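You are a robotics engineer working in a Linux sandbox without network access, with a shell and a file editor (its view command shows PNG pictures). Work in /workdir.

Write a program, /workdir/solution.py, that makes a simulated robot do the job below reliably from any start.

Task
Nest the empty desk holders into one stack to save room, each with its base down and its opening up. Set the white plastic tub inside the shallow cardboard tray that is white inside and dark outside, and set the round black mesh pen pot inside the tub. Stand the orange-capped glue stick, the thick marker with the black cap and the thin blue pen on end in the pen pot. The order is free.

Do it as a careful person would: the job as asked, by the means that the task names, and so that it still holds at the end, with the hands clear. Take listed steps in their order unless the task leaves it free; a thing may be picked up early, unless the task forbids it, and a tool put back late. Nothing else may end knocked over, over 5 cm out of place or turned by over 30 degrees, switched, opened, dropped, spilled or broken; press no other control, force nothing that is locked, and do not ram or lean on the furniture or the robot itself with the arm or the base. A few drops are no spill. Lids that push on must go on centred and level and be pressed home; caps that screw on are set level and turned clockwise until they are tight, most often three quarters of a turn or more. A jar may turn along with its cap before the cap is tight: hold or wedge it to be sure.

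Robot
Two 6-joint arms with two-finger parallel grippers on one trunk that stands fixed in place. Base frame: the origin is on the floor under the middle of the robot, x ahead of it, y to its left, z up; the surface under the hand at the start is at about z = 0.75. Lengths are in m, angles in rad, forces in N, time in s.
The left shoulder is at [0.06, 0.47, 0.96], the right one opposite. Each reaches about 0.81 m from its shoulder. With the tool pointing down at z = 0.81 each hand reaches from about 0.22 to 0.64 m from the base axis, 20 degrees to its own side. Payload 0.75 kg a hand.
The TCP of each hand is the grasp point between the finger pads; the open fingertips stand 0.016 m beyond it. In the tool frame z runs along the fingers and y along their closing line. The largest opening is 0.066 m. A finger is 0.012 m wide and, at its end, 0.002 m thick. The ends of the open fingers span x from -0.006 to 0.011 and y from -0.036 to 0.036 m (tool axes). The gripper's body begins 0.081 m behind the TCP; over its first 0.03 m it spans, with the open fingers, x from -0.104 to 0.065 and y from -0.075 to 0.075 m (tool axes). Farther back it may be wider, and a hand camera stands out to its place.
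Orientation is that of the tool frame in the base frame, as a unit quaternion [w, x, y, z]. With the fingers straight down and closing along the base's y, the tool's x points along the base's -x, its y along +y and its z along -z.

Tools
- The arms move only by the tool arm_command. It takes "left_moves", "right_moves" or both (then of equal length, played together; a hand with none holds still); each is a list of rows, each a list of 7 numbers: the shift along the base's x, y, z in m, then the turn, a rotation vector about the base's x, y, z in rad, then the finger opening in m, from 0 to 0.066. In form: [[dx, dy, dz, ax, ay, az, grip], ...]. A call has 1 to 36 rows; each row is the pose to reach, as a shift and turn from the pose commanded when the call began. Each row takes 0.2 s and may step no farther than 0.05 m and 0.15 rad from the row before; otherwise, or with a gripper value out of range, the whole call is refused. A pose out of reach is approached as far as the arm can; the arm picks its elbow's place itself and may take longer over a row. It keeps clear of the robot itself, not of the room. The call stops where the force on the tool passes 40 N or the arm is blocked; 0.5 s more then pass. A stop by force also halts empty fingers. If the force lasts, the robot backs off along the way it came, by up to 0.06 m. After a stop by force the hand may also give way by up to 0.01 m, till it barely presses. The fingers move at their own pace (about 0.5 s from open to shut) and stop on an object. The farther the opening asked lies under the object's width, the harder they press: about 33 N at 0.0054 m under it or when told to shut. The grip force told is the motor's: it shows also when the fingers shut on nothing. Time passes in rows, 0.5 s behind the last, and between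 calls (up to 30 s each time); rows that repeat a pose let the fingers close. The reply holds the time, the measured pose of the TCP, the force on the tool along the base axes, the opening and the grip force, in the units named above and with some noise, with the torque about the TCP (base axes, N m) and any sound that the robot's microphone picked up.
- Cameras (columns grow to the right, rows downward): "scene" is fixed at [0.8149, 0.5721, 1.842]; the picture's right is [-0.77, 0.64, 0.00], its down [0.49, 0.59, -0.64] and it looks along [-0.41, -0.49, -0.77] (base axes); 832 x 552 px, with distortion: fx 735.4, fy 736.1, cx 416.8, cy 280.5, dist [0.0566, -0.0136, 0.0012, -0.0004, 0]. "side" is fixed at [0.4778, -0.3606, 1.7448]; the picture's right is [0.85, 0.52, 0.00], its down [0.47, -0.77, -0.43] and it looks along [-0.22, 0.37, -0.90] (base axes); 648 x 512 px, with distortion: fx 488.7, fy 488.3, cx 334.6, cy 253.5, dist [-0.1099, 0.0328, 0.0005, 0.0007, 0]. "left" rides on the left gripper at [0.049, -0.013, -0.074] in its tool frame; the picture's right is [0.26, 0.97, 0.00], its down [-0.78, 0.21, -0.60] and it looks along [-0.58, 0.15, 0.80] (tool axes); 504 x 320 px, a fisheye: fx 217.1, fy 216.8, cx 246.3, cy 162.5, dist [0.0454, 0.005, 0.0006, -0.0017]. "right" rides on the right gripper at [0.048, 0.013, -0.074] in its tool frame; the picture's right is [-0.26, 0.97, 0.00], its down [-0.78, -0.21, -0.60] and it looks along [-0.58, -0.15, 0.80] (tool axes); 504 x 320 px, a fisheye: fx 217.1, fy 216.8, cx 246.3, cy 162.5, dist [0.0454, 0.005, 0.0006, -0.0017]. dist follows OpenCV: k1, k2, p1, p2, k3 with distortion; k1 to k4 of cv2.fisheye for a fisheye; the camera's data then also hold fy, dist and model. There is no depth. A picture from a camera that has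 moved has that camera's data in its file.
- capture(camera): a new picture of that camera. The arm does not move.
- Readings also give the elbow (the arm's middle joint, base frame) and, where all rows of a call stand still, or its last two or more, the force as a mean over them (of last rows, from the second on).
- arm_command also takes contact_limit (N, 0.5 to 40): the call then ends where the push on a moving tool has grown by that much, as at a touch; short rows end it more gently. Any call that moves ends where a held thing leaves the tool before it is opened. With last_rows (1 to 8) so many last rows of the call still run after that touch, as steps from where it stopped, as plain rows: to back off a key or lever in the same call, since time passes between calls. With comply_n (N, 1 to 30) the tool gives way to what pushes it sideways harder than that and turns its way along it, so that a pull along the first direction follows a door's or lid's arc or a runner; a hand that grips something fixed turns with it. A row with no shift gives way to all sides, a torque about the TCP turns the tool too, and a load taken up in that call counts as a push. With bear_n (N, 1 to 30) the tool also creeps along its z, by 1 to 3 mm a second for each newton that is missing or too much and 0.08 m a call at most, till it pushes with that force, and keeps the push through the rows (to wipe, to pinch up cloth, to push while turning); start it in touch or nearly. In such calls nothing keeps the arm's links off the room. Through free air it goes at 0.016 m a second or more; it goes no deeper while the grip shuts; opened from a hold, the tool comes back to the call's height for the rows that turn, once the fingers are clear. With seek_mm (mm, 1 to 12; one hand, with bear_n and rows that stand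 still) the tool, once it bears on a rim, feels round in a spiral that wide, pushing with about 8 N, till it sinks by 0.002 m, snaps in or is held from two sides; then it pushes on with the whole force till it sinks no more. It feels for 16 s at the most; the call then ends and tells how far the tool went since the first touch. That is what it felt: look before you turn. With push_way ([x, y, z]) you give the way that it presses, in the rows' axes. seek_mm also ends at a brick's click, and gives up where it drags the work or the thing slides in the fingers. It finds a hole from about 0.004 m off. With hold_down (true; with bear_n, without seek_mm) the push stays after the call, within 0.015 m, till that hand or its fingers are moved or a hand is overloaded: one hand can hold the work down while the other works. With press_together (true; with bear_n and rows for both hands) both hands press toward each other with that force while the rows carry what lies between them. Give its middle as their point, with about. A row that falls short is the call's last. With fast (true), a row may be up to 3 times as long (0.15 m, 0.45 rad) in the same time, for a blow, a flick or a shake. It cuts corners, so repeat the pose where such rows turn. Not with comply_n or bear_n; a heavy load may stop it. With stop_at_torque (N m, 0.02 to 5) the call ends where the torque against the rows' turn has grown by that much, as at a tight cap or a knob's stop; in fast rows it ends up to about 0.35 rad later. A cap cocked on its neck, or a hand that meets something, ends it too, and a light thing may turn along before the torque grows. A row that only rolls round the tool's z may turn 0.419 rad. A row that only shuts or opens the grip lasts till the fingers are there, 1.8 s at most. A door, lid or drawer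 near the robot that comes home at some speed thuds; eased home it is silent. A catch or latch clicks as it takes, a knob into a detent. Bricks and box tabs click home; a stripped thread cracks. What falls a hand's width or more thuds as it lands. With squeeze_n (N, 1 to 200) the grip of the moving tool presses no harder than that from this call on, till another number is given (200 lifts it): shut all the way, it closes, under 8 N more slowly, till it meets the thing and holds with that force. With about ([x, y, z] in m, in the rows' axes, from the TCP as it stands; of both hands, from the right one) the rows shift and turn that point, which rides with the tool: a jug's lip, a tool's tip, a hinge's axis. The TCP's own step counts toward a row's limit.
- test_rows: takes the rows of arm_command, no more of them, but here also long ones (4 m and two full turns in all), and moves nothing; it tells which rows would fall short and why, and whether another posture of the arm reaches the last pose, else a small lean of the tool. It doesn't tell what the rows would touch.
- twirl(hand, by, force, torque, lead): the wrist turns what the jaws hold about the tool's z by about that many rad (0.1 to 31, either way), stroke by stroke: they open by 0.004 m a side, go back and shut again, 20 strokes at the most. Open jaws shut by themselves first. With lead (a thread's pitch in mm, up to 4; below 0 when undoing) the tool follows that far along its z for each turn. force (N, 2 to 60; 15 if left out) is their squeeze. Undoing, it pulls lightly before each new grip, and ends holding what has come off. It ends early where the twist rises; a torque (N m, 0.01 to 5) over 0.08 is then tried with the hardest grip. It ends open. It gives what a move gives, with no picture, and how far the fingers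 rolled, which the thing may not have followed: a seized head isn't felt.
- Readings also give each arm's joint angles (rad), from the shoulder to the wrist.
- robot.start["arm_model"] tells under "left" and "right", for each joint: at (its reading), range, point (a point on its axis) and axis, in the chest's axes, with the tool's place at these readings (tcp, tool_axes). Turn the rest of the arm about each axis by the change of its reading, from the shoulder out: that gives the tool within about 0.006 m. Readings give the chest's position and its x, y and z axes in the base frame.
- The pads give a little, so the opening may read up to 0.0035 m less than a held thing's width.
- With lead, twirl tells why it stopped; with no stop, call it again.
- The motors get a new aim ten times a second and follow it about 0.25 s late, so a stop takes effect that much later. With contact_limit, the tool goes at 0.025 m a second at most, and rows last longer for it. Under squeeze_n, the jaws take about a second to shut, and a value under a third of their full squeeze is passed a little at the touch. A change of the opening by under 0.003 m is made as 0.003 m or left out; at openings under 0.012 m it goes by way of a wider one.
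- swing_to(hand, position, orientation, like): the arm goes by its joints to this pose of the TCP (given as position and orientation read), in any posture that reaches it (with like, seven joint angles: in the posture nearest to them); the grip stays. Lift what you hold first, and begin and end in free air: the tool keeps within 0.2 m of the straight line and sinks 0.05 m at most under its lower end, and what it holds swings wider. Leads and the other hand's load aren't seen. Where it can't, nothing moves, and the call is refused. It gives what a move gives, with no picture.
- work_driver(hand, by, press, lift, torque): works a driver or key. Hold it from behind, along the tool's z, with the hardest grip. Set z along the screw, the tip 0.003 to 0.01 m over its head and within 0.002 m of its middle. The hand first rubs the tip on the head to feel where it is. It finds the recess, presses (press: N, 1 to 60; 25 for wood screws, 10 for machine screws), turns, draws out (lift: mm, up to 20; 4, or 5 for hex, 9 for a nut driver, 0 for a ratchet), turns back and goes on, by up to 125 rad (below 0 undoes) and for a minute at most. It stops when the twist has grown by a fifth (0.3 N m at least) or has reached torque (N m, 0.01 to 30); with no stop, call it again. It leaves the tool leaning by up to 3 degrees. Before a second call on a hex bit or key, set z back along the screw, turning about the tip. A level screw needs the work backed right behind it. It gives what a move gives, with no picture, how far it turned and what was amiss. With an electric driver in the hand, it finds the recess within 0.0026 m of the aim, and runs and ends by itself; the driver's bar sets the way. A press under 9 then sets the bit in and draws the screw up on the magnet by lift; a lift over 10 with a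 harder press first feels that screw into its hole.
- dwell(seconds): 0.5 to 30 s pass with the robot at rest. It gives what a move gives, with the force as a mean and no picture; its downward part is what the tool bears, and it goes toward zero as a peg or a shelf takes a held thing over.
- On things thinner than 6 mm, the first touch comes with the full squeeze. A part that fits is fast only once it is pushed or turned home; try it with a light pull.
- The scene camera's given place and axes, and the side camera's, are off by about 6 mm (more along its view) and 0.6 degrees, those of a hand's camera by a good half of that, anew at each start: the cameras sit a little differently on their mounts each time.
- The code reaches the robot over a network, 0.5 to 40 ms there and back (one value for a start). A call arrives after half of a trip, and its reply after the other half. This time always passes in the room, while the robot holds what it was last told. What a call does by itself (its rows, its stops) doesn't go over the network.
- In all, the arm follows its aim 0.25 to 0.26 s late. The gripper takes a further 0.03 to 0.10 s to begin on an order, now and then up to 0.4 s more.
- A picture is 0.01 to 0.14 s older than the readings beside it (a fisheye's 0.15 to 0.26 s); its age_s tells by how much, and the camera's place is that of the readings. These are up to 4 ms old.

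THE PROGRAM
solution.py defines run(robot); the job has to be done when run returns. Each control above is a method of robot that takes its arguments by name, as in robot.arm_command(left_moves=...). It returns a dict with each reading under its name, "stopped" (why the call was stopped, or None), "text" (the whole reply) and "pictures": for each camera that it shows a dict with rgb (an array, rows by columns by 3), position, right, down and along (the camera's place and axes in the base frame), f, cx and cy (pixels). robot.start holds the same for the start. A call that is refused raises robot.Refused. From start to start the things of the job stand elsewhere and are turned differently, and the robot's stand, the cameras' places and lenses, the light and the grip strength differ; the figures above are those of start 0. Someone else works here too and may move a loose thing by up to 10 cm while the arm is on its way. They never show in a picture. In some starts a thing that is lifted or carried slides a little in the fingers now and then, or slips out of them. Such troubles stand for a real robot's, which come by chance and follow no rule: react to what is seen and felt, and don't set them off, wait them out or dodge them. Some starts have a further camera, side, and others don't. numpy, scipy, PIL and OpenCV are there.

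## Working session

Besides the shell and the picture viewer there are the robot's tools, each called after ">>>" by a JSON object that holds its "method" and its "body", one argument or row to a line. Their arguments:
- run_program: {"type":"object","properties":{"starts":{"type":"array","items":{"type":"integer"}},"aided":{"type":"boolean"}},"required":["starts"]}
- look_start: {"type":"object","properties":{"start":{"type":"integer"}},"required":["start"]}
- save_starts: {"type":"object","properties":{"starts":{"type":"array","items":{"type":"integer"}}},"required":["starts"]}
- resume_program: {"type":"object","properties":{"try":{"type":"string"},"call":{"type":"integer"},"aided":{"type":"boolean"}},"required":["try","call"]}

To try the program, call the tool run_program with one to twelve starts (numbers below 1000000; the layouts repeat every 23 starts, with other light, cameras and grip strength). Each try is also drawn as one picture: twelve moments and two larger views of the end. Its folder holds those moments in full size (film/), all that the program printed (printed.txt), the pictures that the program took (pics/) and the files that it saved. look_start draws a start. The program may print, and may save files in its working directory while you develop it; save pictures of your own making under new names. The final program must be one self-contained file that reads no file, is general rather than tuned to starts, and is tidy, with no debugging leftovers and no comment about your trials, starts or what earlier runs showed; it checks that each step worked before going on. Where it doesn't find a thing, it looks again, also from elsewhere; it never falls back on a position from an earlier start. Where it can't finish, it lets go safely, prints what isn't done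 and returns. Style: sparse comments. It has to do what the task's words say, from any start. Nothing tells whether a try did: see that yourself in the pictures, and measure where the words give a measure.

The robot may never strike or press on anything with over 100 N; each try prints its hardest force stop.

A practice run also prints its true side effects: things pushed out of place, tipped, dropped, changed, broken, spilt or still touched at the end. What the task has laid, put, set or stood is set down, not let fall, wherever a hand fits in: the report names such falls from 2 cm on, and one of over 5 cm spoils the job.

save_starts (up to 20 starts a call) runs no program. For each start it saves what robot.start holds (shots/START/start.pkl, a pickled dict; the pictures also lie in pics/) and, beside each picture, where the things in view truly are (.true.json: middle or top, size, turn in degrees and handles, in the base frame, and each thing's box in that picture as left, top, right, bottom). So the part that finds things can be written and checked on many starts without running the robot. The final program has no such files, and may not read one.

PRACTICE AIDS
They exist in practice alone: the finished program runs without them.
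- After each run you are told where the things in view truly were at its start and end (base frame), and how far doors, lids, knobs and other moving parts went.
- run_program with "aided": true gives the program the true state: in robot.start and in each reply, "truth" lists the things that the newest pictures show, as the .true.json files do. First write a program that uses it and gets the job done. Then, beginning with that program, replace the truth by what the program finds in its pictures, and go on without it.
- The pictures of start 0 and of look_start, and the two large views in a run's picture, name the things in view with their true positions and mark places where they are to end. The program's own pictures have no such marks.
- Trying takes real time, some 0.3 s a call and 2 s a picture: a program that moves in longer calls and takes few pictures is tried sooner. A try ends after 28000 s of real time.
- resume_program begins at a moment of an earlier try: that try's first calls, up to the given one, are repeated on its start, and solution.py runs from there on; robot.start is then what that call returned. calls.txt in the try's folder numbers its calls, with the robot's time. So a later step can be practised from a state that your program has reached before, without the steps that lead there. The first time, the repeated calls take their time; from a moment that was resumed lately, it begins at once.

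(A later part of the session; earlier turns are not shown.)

```bash
cd /workdir; cat dev/src/a_geom.py dev/src/b_arm.py dev/src/c_things.py
```

```text
"""Nests the tub in the tray and the pen pot in the tub, then stands three sticks in the pot."""
import functools
import itertools

import cv2
import numpy as np
from scipy.spatial.transform import Rotation

TABLE = 0.75
UP = np.array([0.0, 0.0, 1.0])
rad = np.radians
norm = np.linalg.norm
inv = np.linalg.inv


class Trouble(Exception):
    pass


def rot_y(a):
    c, s = np.cos(a), np.sin(a)
    return np.array([[c, 0, s], [0, 1, 0], [-s, 0, c]])


def rot_z(a):
    c, s = np.cos(a), np.sin(a)
    return np.array([[c, -s, 0], [s, c, 0], [0, 0, 1]])


def rot_vec(v):
    return cv2.Rodrigues(np.asarray(v, float))[0]


def turn_between(A, B):
    return Rotation.from_matrix(B[:3, :3] @ A[:3, :3].T).as_rotvec()


def frame(R=np.eye(3), p=(0, 0, 0)):
    T = np.eye(4)
    T[:3, :3], T[:3, 3] = R, p
    return T


def shifted(T, d):
    return frame(T[:3, :3], T[:3, 3] + d)


def blend(A, B, share):
    return frame(rot_vec(share * turn_between(A, B)) @ A[:3, :3], (A + share * (B - A))[:3, 3])


def distance(A, B):
    """Shift and turn between two poses as one length."""
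    return norm((B - A)[:3, 3]) + 0.08 * norm(turn_between(A, B))


def apply(T, points):
    return points @ T[:3, :3].T + T[:3, 3]


def unit(v):
    return v / (norm(v, axis=-1, keepdims=True) + 1e-12)


def flat(angle):
    return np.array([np.cos(angle), np.sin(angle), 0.0])


def bearing(v):
    return np.arctan2(v[1], v[0])


def tool(heading, tilt=0.0, roll=0.0):
    """Fingers down, then tipped toward the heading about their closing line."""
    return rot_z(heading) @ rot_y(np.pi - tilt) @ rot_z(roll)


def lattice(*axes):
    return np.stack(np.meshgrid(*axes, indexing="ij"), -1).reshape(-1, len(axes))


def box_skin(low, high, step):
    points = lattice(*[np.linspace(a, b, int((b - a) / step) + 2) for a, b in zip(low, high)])
    return points[(np.isclose(points, low) | np.isclose(points, high)).any(1)]


def rounded_loop(a, b, r, z, step):
    """Points and tangents, anticlockwise round a rounded rectangle."""
    angles = (np.arange(4)[:, None] + np.linspace(0, 1, 12)).ravel() * np.pi / 2
    centres = np.repeat([(1, 1), (-1, 1), (-1, -1), (1, -1)], 12, 0) * (a - r, b - r)
    corners = centres + r * np.c_[np.cos(angles), np.sin(angles)]
    corners = np.c_[np.vstack([corners, corners[:1]]), np.full(49, z)]
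    run = np.r_[0, np.cumsum(norm(np.diff(corners, axis=0), axis=1) + 1e-9)]
    count = max(int(run[-1] / step), 8)
    at = (np.arange(count) + 0.5) * run[-1] / count
    points = np.stack([np.interp(at, run, c) for c in corners.T], 1)
    return points, unit(np.roll(points, -1, 0) - np.roll(points, 1, 0))


UPPER, FORE, HAND, CRANK = np.hypot(0.3, 0.06), 0.3, 0.1997, np.arctan2(0.06, 0.3)
LOW = np.array([-2.9, -1.7, 0.6, -2.9, 0.2, -2.9])
HIGH = np.array([2.9, 1.15, 2.85, 2.9, 2.1, 2.9])
LEEWAY = np.array([0.1, 0.04, 0.15, 0.1, 0.06, 0.1])
PLAY = rad([0.12, 0, 0.31, 0.17, 0.21, 0.19])
GIVE = rad(0.378)  # of the shoulder, per N m
OPEN = 0.066


@functools.lru_cache
def hand_skin(opening):
    """Points on the gripper in the tool frame; the fingers come first."""
    parts = []
    for depth in np.arange(0, 0.09, 0.007):
        half, thick = min(0.008 + 0.27 * depth, 0.03), min(0.002 + 0.3 * depth, 0.024)
        across = 0.002 + np.linspace(-half, half, int(half / 0.004) + 1)
        faces = opening / 2 + np.array([0, thick])
        parts.append(lattice(across, np.r_[faces, -faces], [0.016 - depth]))
    return np.vstack(parts), BODY


BODY = np.vstack([
    box_skin((-0.032, -0.075, -0.12), (0.032, 0.075, -0.078), 0.016),
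    box_skin((0.035, -0.03, -0.1), (0.066, 0.03, -0.066), 0.016),
    box_skin((-0.104, -0.025, -0.14), (-0.05, 0.025, -0.085), 0.016),
    *[rounded_loop(r, r, r, z, 0.016)[0] for r in (0.05, 0.085) for z in (-0.145, -0.19)]])
HAND_BALLS = np.array([(0, 0, -0.005, 0.018), (0, 0, -0.04, 0.04), (0, 0, -0.1, 0.08), (-0.075, 0, -0.11, 0.045),
                       (0, 0, -0.17, 0.08)])


class Arm:
    """Joint angles here are the true ones: the readings plus the estimated offsets.

    Slack is how far each joint's command is ahead of the joint, which friction holds back.
    """

    def __init__(self, robot, name):
        self.robot, self.name = robot, name
        self.side = 1 if name == "left" else -1
        self.shoulder = np.array([0.06, 0.47 * self.side, 0.96])
        self.offset = np.zeros(6)
        self.mount = np.eye(4)
        self.slack = np.zeros(6)
        self.opening = OPEN
        self.other = self.load = self.hold = self.aimed = None
        self.note(robot.start)

    def note(self, reply):
        j, s = reply[self.name + "_joint angles"], -self.side
        self.read = np.array([s * j[0], j[1], j[3], s * j[4], j[5], s * j[6]])
        self.width, self.force = reply[self.name + "_grip_width"], reply[self.name + "_ft_force"]
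        torque = np.cross(self.wrist(self.read) - self.shoulder, self.force)
        self.slack[1] = -GIVE * rot_z(self.read[0])[:, 1] @ torque
        if self.load:
            self.load.pose = self.pose @ self.hold

    @property
    def q(self):
        return self.read + self.offset

    @property
    def pose(self):
        return self.fk(self.q)

    def elbow(self, q):
        return self.shoulder + UPPER * (rot_z(q[0]) @ rot_y(q[1] + CRANK))[:, 2]

    def wrist(self, q):
        return self.elbow(q) + FORE * (rot_z(q[0]) @ rot_y(q[1] + q[2]))[:, 2]

    def reach(self, q):
        return norm((self.wrist(q) - self.shoulder)[:2])

    def fk(self, q):
        R = rot_z(q[0]) @ rot_y(q[1] + q[2]) @ rot_z(q[3]) @ rot_y(q[4]) @ rot_z(q[5])
        return frame(R, self.wrist(q) + HAND * R[:, 2])

    def hinges(self, q):
        """The twist of each joint about the base's origin, one to a column."""
        waist = rot_z(q[0])
        fore = waist @ rot_y(q[1] + q[2])
        axes = np.array([UP, waist[:, 1], waist[:, 1], fore[:, 2], (fore @ rot_z(q[3]))[:, 1], self.fk(q)[:3, 2]])
        points = [self.shoulder] * 2 + [self.elbow(q)] * 2 + [self.wrist(q)] * 2
        return np.c_[axes, np.cross(points, axes)].T

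    def balls(self, q):
        """Rows of x, y, z, radius that cover the hand and the forearm."""
        hand, fore = apply(self.fk(q), HAND_BALLS[:, :3]), np.linspace(self.elbow(q), self.wrist(q), 6)
        return np.vstack([np.c_[hand, HAND_BALLS[:, 3]], np.c_[fore, [0.05] * 6]])

    def eye_on(self, target, heading, slant, away, spin=0.0):
        """The TCP pose that shows the target in the part of the picture that the fingers leave free."""
        R = tool(heading, slant, spin)
        eye, R = target - away * R[:, 2], R @ rot_y(rad(10))
        return frame(R, eye - R @ (0.049, -0.013 * self.side, -0.074))

    def ik(self, T, leeway=0.0):
        w = T[:3, 3] - HAND * T[:3, 2] - self.shoulder
        cosine = (w @ w - UPPER ** 2 - FORE ** 2) / (2 * UPPER * FORE)
        if abs(cosine) >= 1:
            return None
        bend = np.arccos(cosine)
        pitch = np.arctan2(norm(w[:2]), w[2]) - np.arctan2(FORE * np.sin(bend), UPPER + FORE * cosine)
        M = (rot_z(bearing(w)) @ rot_y(pitch + bend)).T @ T[:3, :3]
        q = np.array([bearing(w), pitch - CRANK, bend + CRANK, np.arctan2(M[1, 2], M[0, 2]),
                      np.arccos(np.clip(M[2, 2], -1, 1)), np.arctan2(M[2, 1], -M[2, 0])])
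        return q if (q > LOW - leeway * LEEWAY).all() and (q < HIGH + leeway * LEEWAY).all() else None

    @staticmethod
    def strain(q):
        """Cost of a posture that is near a limit, stretched out or straight in the wrist."""
        low = np.maximum(LOW + [0.3, 0.3, 0.6, 0.3, 0.35, 0.35] - q, 0)
        high = np.maximum(q - HIGH + [0.3, 0.2, 0.35, 0.3, 0.2, 0.35], 0)
        return 8 * (low @ low + high @ high) + 0.05 * abs(q[3]) + 20 * max(0.85 - q[2], 0)

    def line(self, A, B):
        count, path = int(distance(A, B) / 0.012) + 1, []
        for share in np.arange(1, count + 1) / count:
            q = self.ik(blend(A, B, share), leeway=1)
            if q is None or path and abs(q - path[-1]).max() > 0.4:
                return None
            path.append(q)
        return path

    @staticmethod
    def sweep(q0, q1):
        count = int((abs(q1 - q0) * [2, 2, 2, 1, 1, 1]).max() / 0.08) + 1
        return list(np.linspace(q0, q1, count + 1)[1:])

    def aim(self, q, slack):
        """The joint angles to command so that the soft joints come to rest at q."""
        return q - self.offset + slack - [0, 0.047 * self.reach(q), 0, 0, 0, 0]

    def play(self, q):
        """The slack of joints that turn backward and forward."""
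        reach, low, high = self.reach(q), -PLAY, PLAY.copy()
        low[1], high[1] = -GIVE * (2 + 4.4 * reach), GIVE * (1.15 + 2.15 * reach)
        return low, high

    def pace(self, aims, step):
        poses = [self.fk(q) for q in aims]
        spans = [max(norm((B - A)[:3, 3]), norm(turn_between(A, B)) / 3.6, abs(dq).max() / 5)
                 for A, B, dq in zip(poses, poses[1:], np.diff(aims, axis=0))]
        run = np.r_[0, np.cumsum(spans)]
        at = np.linspace(0, run[-1], int(run[-1] / step) + 2)
        return [self.fk(q) for q in np.stack([np.interp(at, run, joint) for joint in np.transpose(aims)], 1)]

    def send(self, poses):
        """Leads the command from the first pose through the rest; tells what stopped the arm."""
        poses = poses + poses[-1:]
        for k in range(0, len(poses) - 1, 36):
            rows = [[*(T - poses[k])[:3, 3], *turn_between(poses[k], T), self.opening] for T in poses[k + 1:k + 37]]
            reply = self.robot.arm_command(**{self.name + "_moves": np.array(rows).tolist()})
            for arm in (self, self.other):
                arm.slack = arm.slack * (not reply["stopped"])
                arm.note(reply)
            if reply["stopped"]:
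                return reply["stopped"]
        return None

    def follow(self, path, step):
        last = self.q
        aims = [self.aim(last, self.slack)]
        for goal in path:
            self.slack = np.clip(self.slack + 10 * (goal - last), *self.play(goal))
            aims += [self.aim(last, self.slack), self.aim(goal, self.slack)]
            last = goal
        self.aimed = aims[-1]
        return self.send(self.pace(aims, step))

    def relax(self):
        """Takes back the push of a move that fell short."""
        self.slack = np.zeros(6)
        self.send(self.pace([self.aimed, self.aim(self.q, self.slack)], 0.02))

    def grip(self, opening):
        self.opening = opening
        self.send([self.pose] * 4)


CELL = 0.004
BRIGHT, BLUE, ORANGE = np.array([1, 1, 1]) / 3, np.array([-1, 0, 1]), np.array([2, -1.4, -0.6])
EDGE = np.dtype([("point", "f4", 3), ("axis", "f4", 3), ("tint", "f4", 3), ("radius", "f4"), ("bulge", "f4"),
                 ("loose", "f4"), ("weight", "f4")])


def edges(points, axes, tint, radius=0.0, bulge=0.0, loose=0.0, weight=1.0):
    """Short pieces of outline and the colour change expected across them.

    With a radius a piece is a strip with two borders, without one it is a step. With a bulge it is a
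    colour border round a stick. Loose is the gain for a strip's contrast of any other colour.
    """
    out = np.zeros(len(points), EDGE)
    for name, value in zip(EDGE.names, (points, axes, tint, radius, bulge, loose, weight)):
        out[name] = value
    return out


class Thing:
    pose = holder = home = None
    sure = fell = False
    returns = 0  # how often it was put back on the desk

    def outline(self, turns):
        """A thing shows other edges when it stands than when it lies."""
        return self.outlines[bool((abs(turns[..., 2, 2]) - 0.7).sum() > 0)]

    @property
    def standing(self):
        return abs(self.pose[2, 2]) > 0.7

    @property
    def placed(self):
        known = self.holder and self.pose is not None and self.holder.pose is not None
        return bool(known and not self.fell and self.sits(inv(self.holder.pose) @ self.pose))

    @property
    def potted(self):
        return isinstance(self, Rod) and self.placed

    @property
    def foot(self):
        return apply(self.pose, self.skin)[:, 2].min()

    @property
    def top(self):
        return apply(self.pose, self.skin)[:, 2].max()


class Bin(Thing):
    """An open holder; its frame lies in the middle of its base."""

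    def __init__(self, name, half, corner, height, floor, lip=0.001, taper=0.0, bank=0.0):
        self.name, self.half, self.corner = name, np.array(half), corner
        self.height, self.floor, self.lip, self.taper = height, floor, lip, taper
        self.bank = bank  # lean of fingers that touch both the lip and the wall under it
        self.round, self.radius = half[0] == corner, half[1]
        self.thinnest = 0.0008
        self.skin = np.vstack([self.loop(z, (height - z) * taper + lip * (z < height), 0.012)[0]
                               for z in np.linspace(0, height, 6)])

    @property
    def way_out(self):
        return unit(UP + self.pose[:3, 2])

    def loop(self, z, inset, step):
        return rounded_loop(*(self.half - inset), max(self.corner - inset, 0), z, step)

    def beyond(self, local):
        """How far points in this frame lie outside the rim, seen from above."""
        d = abs(local[..., :2]) - self.half + self.corner
        return norm(np.maximum(d, 0), axis=-1) + np.minimum(d.max(-1), 0) - self.corner

    def gap(self, points):
        local = apply(inv(self.pose), points)
        out, above = self.beyond(local), local[..., 2] - self.height
        wall = abs(out + self.lip + self.taper * np.maximum(-above, 0))
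        rim = np.maximum(abs(out + self.lip / 2) - self.lip / 2, 0)
        return np.minimum(np.hypot(wall, np.maximum(above, 0)), np.hypot(rim, above))

    def hides(self, points, eye):
        start, end = apply(inv(self.pose), points), apply(inv(self.pose), eye)
        levels = np.linspace(0, self.height, 5)[:, None]
        share = np.clip((levels - start[:, 2]) / np.maximum(end[2] - start[:, 2], 1e-6), 0, 1)
        crossings = start + share[..., None] * (end - start)
        inside = self.beyond(crossings) + (self.height - crossings[..., 2]) * self.taper < 0.002
        within = (self.beyond(start) < 0) & (start[:, 2] > 0)
        return np.where(within, ~inside[-1], inside.any(0)) & (start[:, 2] < self.height)

    def centred(self, hold):
        """Its pose in the tool frame once the fingers have brought it into their middle."""
        rim = apply(hold, self.loop(self.height - 0.01, self.lip / 2, 0.004)[0])
        return shifted(hold, -rim[norm(rim, axis=1).argmin()] * (0, 1, 0))

    def sits(self, T):
        base = apply(T, self.loop(0, self.lip + self.taper * self.height, 0.02)[0])
        return T[2, 2] > np.cos(rad(8)) and self.holder.beyond(base).max() < 0 and base[:, 2].mean() < 0.015


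class Rod(Thing):
    """A stick along its own z; its frame lies in its middle."""

    way_out = UP

    def __init__(self, name, length, radius, stub, hue, parts, borders, ends=()):
        self.name, self.length, self.radius, self.hue = name, length, radius, hue
        self.stub = stub  # length left behind the grasp
        self.round, self.thinnest = True, 2 * radius - 0.006
        self.skin = np.vstack([rounded_loop(radius, radius, radius, z, 0.008)[0]
                               for z in np.linspace(-length / 2, length / 2, 15)])
        pieces = [edges([z * UP], UP, tint, bulge=radius, weight=weight) for z, tint, weight in borders]
        pieces += [edges(np.linspace(low, high, count)[:, None] * UP, UP, tint, radius, loose=loose, weight=weight)
                   for low, high, count, tint, loose, weight in (*parts, *ends)]
        self.outlines = np.concatenate(pieces[:len(borders) + len(parts)]), np.concatenate(pieces)

    def gap(self, points):
        local = apply(inv(self.pose), points)
        out, past = norm(local[..., :2], axis=-1) - self.radius, abs(local[..., 2]) - self.length / 2
        return np.hypot(np.maximum(out, 0), np.maximum(past, 0)) + np.minimum(np.maximum(out, past), 0)

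    @staticmethod
    def centred(hold):
        axis = hold[:3, 2]
        return frame(rot_vec(np.cross(axis, unit(axis * (1, 0, 1)))) @ hold[:3, :3], hold[:3, 3] * (1, 0, 1))

    def sits(self, T):
        foot = apply(T, self.skin)[:, 2].min()
        return self.standing and self.holder.beyond(T[:3, 3]) < 0 and abs(foot) < 0.025


class Desk:
    def __init__(self):
        tray = self.tray = Bin("cardboard tray", (0.2035, 0.1255), 0.002, 0.046, 0.002)
        tub = self.tub = Bin("white tub", (0.135, 0.085), 0.036, 0.1, 0.003, lip=0.008, taper=0.13, bank=rad(19))
        pot = self.pot = Bin("pen pot", (0.04, 0.04), 0.04, 0.098, 0.004, lip=0.002)
        points, axes = tray.loop(0.046, 0, 0.016)
        straight = (tray.half - abs(points[:, :2])).max(1) > 0.025
        tray.outlines = [edges(points[straight], axes[straight], 2.5 * BRIGHT)] * 2
        tub.outlines = [np.r_[edges(*tub.loop(0.1, 0, 0.014), 6 * BRIGHT),
                              edges(*tub.loop(0.1, 0.0085, 0.028), -12 * BRIGHT, weight=0.5)]] * 2
        rim = edges(*pot.loop(0.096, 0.002, 0.007), -3 * BRIGHT, 0.002, loose=4)
        mesh = edges(np.linspace(0.008, 0.088, 10)[:, None] * UP, UP, -7 * BRIGHT, 0.039, weight=2)
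        pot.outlines = [np.r_[rim, edges(*pot.loop(0.003, 0.001, 0.009), -5 * BRIGHT), mesh],
                        np.r_[rim, edges(*pot.loop(0.004, 0.003, 0.014), -3 * BRIGHT, 0.001, weight=0.5)]]
        self.glue = Rod("glue stick", 0.097, 0.0123, 0.008, ORANGE,
                        [(0.016, 0.044, 6, 2.5 * ORANGE, 0, 1.5), (-0.04, 0.004, 6, 3 * BRIGHT, 1, 1)],
                        [(0.011, 2.5 * ORANGE, 3)])
        self.marker = Rod("marker", 0.135, 0.0088, 0.015, np.zeros(3),
                          [(-0.055, 0.016, 9, 2.5 * BRIGHT, 2.5, 1), (0.031, 0.06, 5, -4 * BRIGHT, 4, 1)],
                          [(0.021, -1.5 * BRIGHT, 3), (-0.06, 1.5 * BRIGHT, 2)],
                          [(-0.065, -0.063, 2, -3 * BRIGHT, 0, 1.5)])
        self.pen = Rod("blue pen", 0.142, 0.005, 0.023, BLUE,
                       [(-0.058, 0.015, 10, 1.8 * BLUE, 0, 1), (0.025, 0.049, 4, -3 * BRIGHT, 2, 0.6)],
                       [(0.02, -2.5 * BLUE, 2), (-0.063, 2.5 * BLUE, 1.5)],
                       [(0.028, 0.052, 4, -3 * BRIGHT, 0, 1.5)])
        self.rods = [self.glue, self.marker, self.pen]
        self.things = [tray, tub, pot, *self.rods]
        for thing, holder in zip(self.things[1:], (tray, tub, pot, pot, pot)):
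            thing.holder = holder
        self.clutter = np.zeros((0, 3))

    def bins(self):
        return [thing for thing in self.things if isinstance(thing, Bin) and thing.pose is not None]

    def contents(self, holder):
        inside = [thing for thing in self.things if thing.holder is holder and thing.placed]
        return inside + [deeper for thing in inside for deeper in self.contents(thing)]

    def settled(self, thing, T):
        """The pose made level and brought to rest on the desk or in the holders under it."""
        axis = T[:3, 2]
        R = rot_vec(np.cross(axis, unit(axis * ((0, 0, 1) if abs(axis[2]) > 0.7 else (1, 1, 0))))) @ T[:3, :3]
        larger = [other for other in self.things[:min(self.things.index(thing), 3)] if other.pose is not None]
        level = TABLE + sum(other.floor for other in larger if other.beyond(apply(inv(other.pose), T[:3, 3])) < 0)
        return frame(R, (*T[:2, 3], level - (thing.skin @ R[2]).min()))

    def propped(self, thing):
        return distance(thing.pose, self.settled(thing, thing.pose)) > 0.012

    def relief(self, skip):
        """Heights of the holders' walls on a grid of cells, with the base's origin in the middle."""
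        heights = np.full((800, 800), TABLE, np.float32)
        for thing in set(self.bins()) - {skip}:
            points = apply(thing.pose, thing.skin)
            np.maximum.at(heights, tuple(np.int32(points[:, :2] / CELL + 400).T), points[:, 2])
        return cv2.dilate(heights, np.ones((3, 3)))

    def gap(self, points, skip=()):
        """Distance of each point from the robot's deck and the things on the desk."""
        gaps = np.hypot(np.maximum(points[..., 0] - 0.178, 0), np.maximum(points[..., 2] - 0.836, 0))
        for thing in self.things:
            if thing.pose is not None and thing not in skip:
                gaps = np.minimum(gaps, thing.gap(points))
        for x, y, top in self.clutter:
            out = np.hypot(points[..., 0] - x, points[..., 1] - y) - 0.022
            gaps = np.minimum(gaps, np.hypot(np.maximum(out, 0), np.maximum(points[..., 2] - top, 0)))
        return gaps
```

```bash
cd /workdir; cat dev/src/d_plan.py dev/src/e_view.py
```

```text
ROLLS = (0, np.pi)


def backed(T, length, way):
    """The pose from which the fingers come to T without a move along their closing line."""
    return shifted(T, length * unit(way - way @ T[:3, 1] * T[:3, 1]))


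def squeeze_cost(gap, wanted):
    return 10 * max(1 - gap / wanted, 0) ** 2 if gap > wanted / 6 else np.inf


def change_cost(former, T):
    return 0 if former is None else min(80 * distance(former, T), 2.5)


def ball_gap(A, B):
    return (norm(A[:, None, :3] - B[:, :3], axis=-1) - A[:, None, 3] - B[:, 3]).min()


def cheapest(options, extra_cost):
    """The option, a tuple that begins with its cost, that is best when the dearer-to-reckon rest is added."""
    best, limit = None, np.inf
    for cost, *option in sorted(options, key=lambda option: option[0]):
        if cost >= limit:
            break
        cost += extra_cost(*option, limit - cost)
        if cost < limit:
            best, limit = (cost, *option), cost
    return best


class Planner:
    def __init__(self, desk, arms):
        self.desk, self.arms = desk, arms
        self.misses = []

    def nearest_arm(self, point):
        return min(self.arms, key=lambda arm: norm(point - arm.shoulder))

    def hand_cost(self, T, opening, thing=None, held=False):
        """Cost of the hand's nearness to all but what the fingers take, at T and on the way down to it."""
        fingers, body = (apply(T, part) for part in hand_skin(opening))
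        cost = squeeze_cost(body[:, 2].min() - TABLE, 0.02) + squeeze_cost(fingers[:, 2].min() - TABLE + 0.012, 0.006)
        way = (backed(T, 1, thing.way_out if thing and not held else UP) - T)[:3, 3]
        for points, skip, wanted in ((fingers, [thing], 0.012), (body, [thing] * held, 0.025)):
            points = points[points[:, 2] < TABLE + 0.17]
            if len(points):
                column = points + np.array([0, 0.012, 0.03])[:, None, None] * way
                cost += squeeze_cost(self.desk.gap(column, skip).min(), wanted)
        return cost

    def grasps(self, thing):
        """Yields (kind, cost, TCP pose, opening).

        Grasps of one kind leave the same ways into the holder; those of no kind only serve to move a thing aside.
        """
        if isinstance(thing, Bin):
            return self.rim_grasps(thing)
        stout = thing is self.desk.glue and thing.standing
        return itertools.chain(self.top_grasps(thing) if stout else [],
                               [] if stout and not self.desk.propped(thing) else self.side_grasps(thing))

    @staticmethod
    def rim_grasps(thing):
        tipped = thing.round and thing.pose[2, 2] < 0.95
        for k, turn, tilt, roll in itertools.product(range(16) if thing.round else (4, 12), (1, -1),
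                                                     rad(range(0, 49 if tipped else 37, 12)), ROLLS):
            out = flat(k * np.pi / 8)
            bank = rot_vec(thing.bank * np.cross(UP, out))
            # Flat fingers slanted across a curved wall only hold it near their tips.
            depth = 0.01 - 0.013 * tilt * thing.round
            point = out * (thing.half[1] - thing.lip / 2) + thing.height * UP - depth * bank[:, 2]
            T = thing.pose @ frame(bank @ tool(k * np.pi / 8 + turn * np.pi / 2, tilt, roll), point)
            cost = tilt + 3 * tilt ** 2 + roll / 8
            yield (0 if thing.round else k, turn, tilt, roll), cost, T, 0.046
            if tipped:
                yield None, cost + 2 + 3 * thing.returns, T, 0.046

    @staticmethod
    def top_grasps(rod):
        up = rod.pose[:3, 2] * np.sign(rod.pose[2, 2])
        top = frame(rot_vec(np.cross(UP, up)), rod.pose[:3, 3] + (rod.length / 2 - 0.002) * up)
        for heading, tilt, roll, opening in itertools.product(np.arange(16) * np.pi / 8, rad([0, 12, 24, 36]), ROLLS,
                                                              (0.056, 0.036)):
            yield (tilt, roll), tilt + roll / 8 + 60 * (0.056 - opening), top @ frame(tool(heading, tilt, roll)), opening

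    @staticmethod
    def side_grasps(rod):
        holds = [(True, rod.length / 2 - rod.stub, tilt) for tilt in rad([21, 28, 35, 42])]
        holds += [(False, back, tilt) for back in (-0.025, 0, 0.025, 0.045) for tilt in rad([0, 18, 36])
                  if back < rod.length / 2 - rod.stub]
        steep = np.arcsin(min(abs(rod.pose[2, 2]), 1))
        banks = np.linspace(-1, 1, 5 if steep < 0.2 else 15) * min(35 * rod.radius + 2 * steep, 2.9)
        for end, (direct, back, tilt), roll, bank, slack in itertools.product((1, -1), holds, ROLLS, banks, (0.022, 0.012)):
            along, opening = end * rod.pose[:3, 2], 2 * rod.radius + slack
            R = rot_vec(bank * along) @ tool(bearing(along), tilt + steep * np.sign(along[2]), roll)
            point, outward = rod.pose[:3, 3] - back * along, unit(np.cross(R[:, 1], along))
            outward *= -np.sign(outward @ R[:, 2])
            fingers = hand_skin(opening)[0] @ R.T
            off_desk = (TABLE + 0.001 - point[2] - fingers[:, 2].min()) / max(outward[2], 0.3)
            point += outward * max(off_desk, -(fingers @ outward).min() - max(rod.radius, 0.008))
            cost = roll / 3 + 12 * R[2, 1] ** 2 + 150 * (0.022 - slack)
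            cost += 4 * abs(tilt - rad(35)) if direct else 5.5 + 3 * rod.returns + tilt + 20 * abs(back)
            yield (end, tilt, roll) if direct else None, cost, frame(R, point), opening

    @staticmethod
    def upright(hold):
        """The turn of a held stick that stands with its gripped end up and the fingers pointing along x."""
        up = hold[:3, 2] * (1 if hold[:3, 2] @ hold[:3, 3] < 0 else -1)
        ahead = unit(UP - up[2] * up) if abs(up[2]) < 0.99 else unit(np.cross(up, [0, 1, 0]))
        return np.array([ahead, np.cross(up, ahead), up]) @ hold[:3, :3]

    def seats(self, arm, thing, hold):
        """Yields (cost, pose) for the held thing in the holder where it belongs."""
        desk, holder = self.desk, thing.holder.pose
        if isinstance(thing, Bin):
            spots = lattice(np.linspace(-0.04, 0.04, 5), np.linspace(-1, 1, 5) * (0.01 if thing.round else 0.03),
                            [thing.holder.floor])
            later = [self.nearest_arm(rod.pose[:3, 3]) for rod in desk.rods if rod.pose is not None]
            for spot, turn in itertools.product(spots, rad(range(0, 360, 15 if thing.round else 180))):
                T = frame(rot_z(bearing(holder[:3, 0]) + turn), apply(holder, spot))
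                stretch = max(norm(T[:2, 3] - user.shoulder[:2]) for user in later + [arm])
                yield abs(spot) @ (7, 60 if thing.round else 20, 0) + 40 * max(stretch - 0.6, 0), T
            return
        floor = holder[:3, 3] + thing.holder.floor * UP
        stout = thing is desk.glue
        radii = (0.01, 0.014) if stout else (0.007, 0.014, 0.021)
        spots = [r * flat(a) for r in radii for a in np.arange(16) * np.pi / 8]
        headings = bearing(floor - arm.shoulder) + rad(np.arange(-60, 61, 15))
        for heading, lean in itertools.product(headings, [0] if stout else rad([0, 6, 12])):
            R = rot_z(heading) @ rot_y(lean)
            poses = [frame(R @ self.upright(hold), floor + spot + R[:, 2] * thing.length / 2) for spot in spots]
            gaps = desk.gap(np.array([apply(T, thing.skin) for T in poses]), [thing]).min(1)
            for gap, spot, T in zip(gaps, spots, poses):
                cost = squeeze_cost(gap, 0.012) + 2 * lean + 300 * (radii[-1] - norm(spot)) * stout
                if cost < np.inf:
                    yield cost, T

    def rests(self, arm, thing, hold):
        """Yields (cost, pose) for the held thing on the open desk; a lying stick is in line with the arm."""
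        if not thing.round:
            yield 0, thing.home
            return
        ways = [] if thing in self.desk.rods[1:] else [(turn, 0) for turn in rad(range(0, 360, 30))]
        if isinstance(thing, Rod):
            ways += [(turn, np.pi / 2) for turn in rad([-20, 0, 20, 160, 180, 200])]
        beside = self.desk.tray.pose[1, 3] + arm.side * np.array([0.22, 0.26, 0.3])
        for spot, (turn, pitch) in itertools.product(lattice((0.38, 0.43, 0.48), beside, [0]), ways):
            R = rot_z(bearing(spot - arm.shoulder) + turn) @ rot_y(pitch)
            T = self.desk.settled(thing, frame(R @ self.upright(hold) if isinstance(thing, Rod) else R, spot))
            skin = apply(T, thing.skin[::3])
            lane = np.vstack([skin, skin + 0.04 * unit(arm.shoulder - spot) * (1, 1, 0)])
            cost = squeeze_cost(self.desk.gap(lane, [thing]).min(), 0.06) + 6 * abs(spot[0] - 0.43)
            yield cost + pitch * abs(np.sin(turn)), T

    def rise(self, thing):
        """How far above its seat a thing is clear of its holder and of what stands in it."""
        tops = [other.top for other in (thing.holder, *self.desk.contents(thing.holder)) if other is not thing]
        return max(tops) - thing.holder.pose[2, 3] + (0.04 if thing is self.desk.tub else 0.028)

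    def release(self, thing):
        if isinstance(thing, Rod):
            return 2 * thing.radius + 0.009
        return 0.05 if thing is self.desk.tub else 0.026

    def best_seat(self, arm, thing, hold, former=None, aside=False):
        """(cost, TCP pose) of the best way to set the held thing down, or None."""
        options, rise = [], (0.04 if aside else self.rise(thing)) * UP
        for cost, seat in (self.rests if aside else self.seats)(arm, thing, hold):
            T = seat @ inv(hold)
            q, above = arm.ik(T), arm.ik(shifted(T, rise))
            if q is not None and above is not None and abs(q - above).max() < 1.2:
                cost += arm.strain(q) + arm.strain(above) / 2 + 0.25 * norm(above - arm.q) * bool(arm.load)
                options.append((cost + change_cost(former, T), T))
        options = sorted(options, key=lambda option: option[0])[:150]
        return cheapest(options, lambda T, _: self.hand_cost(T, self.release(thing), thing, True))

    def best_grasp(self, arm, thing, former=None):
        """(cost, kind, TCP pose, opening) of the best grasp that also lets the thing be set down, or None."""
        options, onward = [], {}
        for kind, cost, T, opening in self.grasps(thing):
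            q, above = arm.ik(T), arm.ik(backed(T, 0.06, thing.way_out))
            if q is not None and above is not None and abs(q - above).max() < 1.2 and abs(T[2, 1]) < 0.75:
                cost += arm.strain(q) + arm.strain(above) / 2 + 0.1 * abs(q[5]) + change_cost(former, T)
                cost += 2 * sum(distance(miss, T) < 0.015 for miss in self.misses)
                options.append((cost, kind, T, opening))

        def extra_cost(kind, T, opening, budget):
            cost = self.hand_cost(T, opening, thing)
            if cost < budget and (kind is None or kind not in onward):
                onward[kind] = self.best_seat(arm, thing, inv(T) @ thing.pose, aside=kind is None)
            if cost >= budget or not onward[kind]:
                return np.inf
            return cost + onward[kind][0] + 0.15 * abs(arm.ik(T) - arm.ik(onward[kind][1])).max()

        return cheapest(options, extra_cost)

    def vantage(self, arm, target, away, dislike, busy):
        """A pose with a free view of the target, clear of the other arm in its busy postures."""
        taken = np.vstack([arm.other.balls(q) for q in busy])
        options = []
        for turn, slant, far in itertools.product(rad(range(-90, 91, 15)), rad([10, 25, 40, 55]), (1, 1.2, 1.45)):
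            heading = bearing(target - arm.shoulder) + turn
            T = arm.eye_on(target, heading, slant, far * away)
            q, sight = arm.ik(T), tool(heading, slant)[:, 2]
            if q is not None:
                beam = np.c_[target - np.linspace(0.08, far * away, 8)[:, None] * sight, np.zeros(8)]
                cost = arm.strain(q) + 3 * far + dislike(sight) + 0.2 * norm(q - arm.q)
                cost += 2.5 * max(1 - ball_gap(beam, taken) / 0.03, 0) ** 2
                options.append((cost + 3 * squeeze_cost(ball_gap(arm.balls(q), taken), 0.06), T))
        best = cheapest(options, lambda T, _: self.hand_cost(shifted(T, -0.025 * UP), OPEN))

    def path_gap(self, arm, path):
        skin = np.vstack([*hand_skin(arm.opening), *([apply(arm.hold, arm.load.skin)] if arm.load else [])])
        points = np.vstack([apply(arm.fk(q), skin) for q in path])
        gap = ball_gap(np.vstack([arm.balls(q) for q in path]), arm.other.balls(arm.other.q)) + 0.01
        points = points[points[:, 2] < TABLE + 0.2]
        if len(points):
            gap = min(gap, self.desk.gap(points, [arm.load]).min(), points[:, 2].min() - TABLE)
        return gap

    def lift(self, arm):
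        """A short way up for a thing just gripped, away from what it stands against."""
        T, skin = arm.pose, apply(arm.load.pose, arm.load.skin)
        steps = [0.04 * UP] + [0.04 * UP + 0.01 * flat(a) for a in rad(range(0, 360, 45))]
        steps = [step for step in steps if arm.ik(shifted(T, step)) is not None] or steps
        return shifted(T, max(steps, key=lambda step: min(self.desk.gap(skin + step / 2, [arm.load]).min(), 0.008)))

    def route(self, arm, goal):
        """A joint path to the pose that keeps the hand and its load in free air, or None."""
        start, end, best = arm.pose, arm.ik(goal), (0.004, None)
        if end is None:
            return None
        wanted = 0.8 * np.clip(self.path_gap(arm, [end]), 0.006, 0.03)
        tight = max(0.03 - self.path_gap(arm, [arm.q]), 0)
        high = [q for q in (arm.ik(frame(tool(bearing(p - arm.shoulder)), (*p[:2], 1.1))) for p in
                            (start[:3, 3], goal[:3, 3], arm.shoulder + (0.25, 0, 0))) if q is not None]
        for via, lift in itertools.product([None, *high], (0, 0.02, 0.05, 0.09, 0.14)):
            top = max(start[2, 3], goal[2, 3]) + lift
            for first, last in ((top - start[2, 3], top - goal[2, 3]), (top - start[2, 3], 0), (lift, lift)):
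                A, B = shifted(start, first * UP), shifted(goal, last * UP)
                up, down, over = arm.line(start, A) if first else [arm.q], arm.line(B, goal), arm.ik(B)
                if up is None or down is None or over is None:
                    continue
                ways = [arm.line(A, B), arm.sweep(up[-1], over)]
                for across in ways if via is None else [arm.sweep(up[-1], via) + arm.sweep(via, over)]:
                    if across and abs(across[0] - up[-1]).max() < 0.4:
                        path = up + across + down
                        gap = min(self.path_gap(arm, up) + tight, self.path_gap(arm, across + down))
                        if gap >= wanted:
                            return path
                        best = max(best, (gap, path), key=lambda option: option[0])
        return best[1]


def soft(x):
    return x / np.sqrt(1 + x * x)


def blurred(image, sigma):
    return cv2.GaussianBlur(image, (0, 0), sigma)


def nudged(T, change):
    return frame(rot_vec(change[:3]) @ T[:3, :3], T[:3, 3] + change[3:])


def twists(R, p):
    """Twists about the base's origin for turns about, then shifts along, the axes R at p."""
    return np.block([[R, np.zeros((3, 3))], [np.cross(p, R.T).T, R]])


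class View:
    """A picture from a hand camera; its pose follows the arm's calibration."""

    def __init__(self, picture, arm):
        self.arm, self.read = arm, arm.read.copy()
        self.focal = np.float32([picture["f"], picture["fy"]])
        self.centre = np.float32([picture["cx"], picture["cy"]])
        self.bend = [float(k) for k in picture["dist"][:4]]
        u, _, v = np.linalg.svd(np.array([picture["right"], picture["down"], picture["along"]]).T)
        self.in_tool = inv(arm.fk(self.read)) @ frame(u @ v, picture["position"])
        self.slack = np.eye(4)
        self.place()
        rgb = blurred(np.float32(picture["rgb"]), 0.7)
        self.image = np.dstack([rgb, self.clear(rgb.shape[:2])])

    def place(self):
        self.pose = self.arm.fk(self.read + self.arm.offset) @ self.in_tool @ self.arm.mount @ self.slack

    def pixel(self, local):
        off_axis = np.hypot(local[..., 0], local[..., 1]) + 1e-9
        t = np.minimum(np.arctan2(off_axis, local[..., 2]), 1.6)
        k, s = self.bend, t * t
        scale = t * (1 + s * (k[0] + s * (k[1] + s * (k[2] + s * k[3])))) / off_axis
        return local[..., :2] * scale[..., None] * self.focal + self.centre

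    def project(self, points):
        return self.pixel(apply(inv(self.pose), points))

    def sample(self, uv):
        uv = np.float32(uv)
        count = uv.size // 2
        padded = np.resize(uv, (count // 1024 + 1, 1024, 2))
        return cv2.remap(self.image, padded, None, cv2.INTER_LINEAR).reshape(-1, 4)[:count].reshape(*uv.shape[:-1], 4)

    def clear(self, shape):
        """1 where the picture shows the room, 0 on the fingers, the other arm and the lens's rim."""
        hidden = np.zeros(shape, np.uint8)
        for side in (1, -1):
            rings = []
            for depth in np.linspace(0.002, 0.086, 13):
                half, thick = 0.007 + 0.29 * depth, min(0.002 + 0.32 * depth, 0.026)
                ring = lattice(0.002 + np.linspace(-half, half, 9),
                               side * (self.arm.width / 2 + np.linspace(0, thick, 4)), [0.016 - depth])
                rings.append(self.pixel(apply(inv(self.in_tool), ring)))
            for pair in zip(rings, rings[1:]):
                cv2.fillConvexPoly(hidden, cv2.convexHull(np.int32(np.vstack(pair))), 1)
        for *centre, radius in self.arm.other.balls(self.arm.other.q):
            sight = centre - self.pose[:3, 3]
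            across = unit(np.cross(sight, self.pose[:3, 0]))
            loop = rounded_loop(radius, radius, radius, 0, 0.02)[0][:, :2] @ [across, unit(np.cross(sight, across))]
            if sight @ self.pose[:3, 2] > 0:
                cv2.fillConvexPoly(hidden, cv2.convexHull(np.int32(self.project(centre + loop))), 1)
        hidden = cv2.dilate(hidden, cv2.getStructuringElement(cv2.MORPH_ELLIPSE, (11, 11)))
        rows, columns = np.indices(shape)
        return np.float32((hidden == 0) & (np.hypot(columns - self.centre[0], rows - self.centre[1]) < 244))

    def cover(self, points):
        """Leaves out the part of the picture that these points span."""
        hull = cv2.convexHull(np.int32(self.project(points)))
        self.image[..., 3] = cv2.fillConvexPoly(self.image[..., 3].copy(), hull, 0)

    def probe(self, pieces, R, p):
        """For poses R, p: the pieces' places and cross directions in the camera's frame and the picture.

        Their weights come last; a piece seen end on counts for little.
        """
        R = np.float32(self.pose[:3, :3].T @ R).transpose(0, 2, 1)
        points = pieces["point"] @ R + np.float32((p - self.pose[:3, 3]) @ self.pose[:3, :3])[:, None]
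        axes, away = pieces["axis"] @ R, norm(points, axis=-1, keepdims=True)
        rays = points / away
        cosine = (axes * rays).sum(-1, keepdims=True)
        outward = np.cross(rays, axes) * np.sign(rays @ R[:, 2, :, None])
        normals = unit(np.where(pieces["bulge"][:, None] > 0, axes - cosine * rays, outward))
        points = points + normals * cosine * pieces["bulge"][:, None]
        size = away / self.focal[0]
        uv = self.pixel(points)
        weights = pieces["weight"] / pieces["weight"].sum() * np.minimum(8 * (1 - cosine[..., 0] ** 2), 1)
        return points, normals, size, uv, self.pixel(points + normals * size) - uv, weights

    def contrast(self, pieces, uv, step, size, blur, level=None):
        """How well each piece shows at uv, from -1 to 1, and whether it lies in the clear."""
        radius, span = pieces["radius"][:, None] / size, np.maximum(blur / size, 1.3)
        strip = pieces["radius"] > 0
        inner, outer = np.where(strip[:, None], np.maximum(radius - span, 0), -span), radius + span
        colours = self.sample(np.stack([uv + step * at for at in (-inner, -outer, inner, outer)]))
        clear = colours[..., 3].min(0) > 0.99
        colours = colours[..., :3]
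        level = colours.mean(0) + 12 if level is None else level
        a, b = (colours[0] - colours[1]) / level, (colours[2] - colours[3]) / level
        one, two = (soft(np.einsum("...c,...c", d, pieces["tint"])) for d in (a, b))
        both = (one + two) / 4 + np.minimum(one, two) / 2
        any_colour = soft(np.sqrt(np.maximum(np.einsum("...c,...c", a, b), 0) / 3) * pieces["loose"])
        return np.where(strip, np.maximum(both, any_colour), one), clear

    def score(self, pieces, R, p, blur):
        """Evidence for each pose: near 1 for a plain full view, 0 for no view, below 0 for a miss."""
        scores, chunk = np.zeros(len(p)), 60000 // len(pieces)
        for k in range(0, len(p), chunk):
            _, _, size, uv, step, weights = self.probe(pieces, R[k:k + chunk], p[k:k + chunk])
            shown, clear = self.contrast(pieces, uv, step, size, blur)
            scores[k:k + chunk] = ((shown - 0.25) * clear * weights).sum(1)
        return scores / 0.7

    def match(self, thing, T, reach, bins):
        """Looks for each piece within reach of where pose T puts it.

        Gives points on the thing, the normals of the planes through the lens in which they were seen,
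        their weights, and the share of the outline that is in view.
        """
        pieces = thing.outline(T)
        points, normals, size, uv, step, weights = (a[0] for a in self.probe(pieces, T[None, :3, :3], T[None, :3, 3]))
        shares = np.linspace(-1, 1, 25)[:, None, None]
        shifts = shares * (reach / size + 1.5)
        level = self.sample(uv + step * shifts[::3] * 1.5)[..., :3].mean(0) + 12
        # Averaging along each piece keeps the wires of a mesh from passing for it.
        beside = np.linspace(-2, 2, 3)[:, None, None, None] * unit(step[:, ::-1] * (1, -1))
        shown, clear = self.contrast(pieces, uv + step * shifts + beside, step, size, 0, level)
        shown, clear = shown.mean(0) * clear[1], clear[1]
        best = (shown * (1 - 0.25 * shares[..., 0] ** 2)).argmax(0)
        k, each = best.clip(1, 23), np.arange(len(pieces))
        before, peak, after = shown[k - 1, each], shown[k, each], shown[k + 1, each]
        fine = np.clip((before - after) / np.minimum(before - 2 * peak + after, -1e-6) / 2, -1, 1)
        seen = points + normals * ((k + fine - 12)[:, None] / 12 * (reach + 1.5 * size))
        world = apply(self.pose, points)
        visible = clear[10:15].all(0)
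        for other in bins:
            if other is not thing:
                visible &= ~other.hides(world, self.pose[:3, 3])
        planes = unit(normals - unit(seen) * (normals * unit(seen)).sum(1, keepdims=True))
        found = np.clip(2 * peak - 0.4, 0, 1) * visible * (best == k)
        return apply(inv(T), world), planes, found * weights, visible @ weights
```

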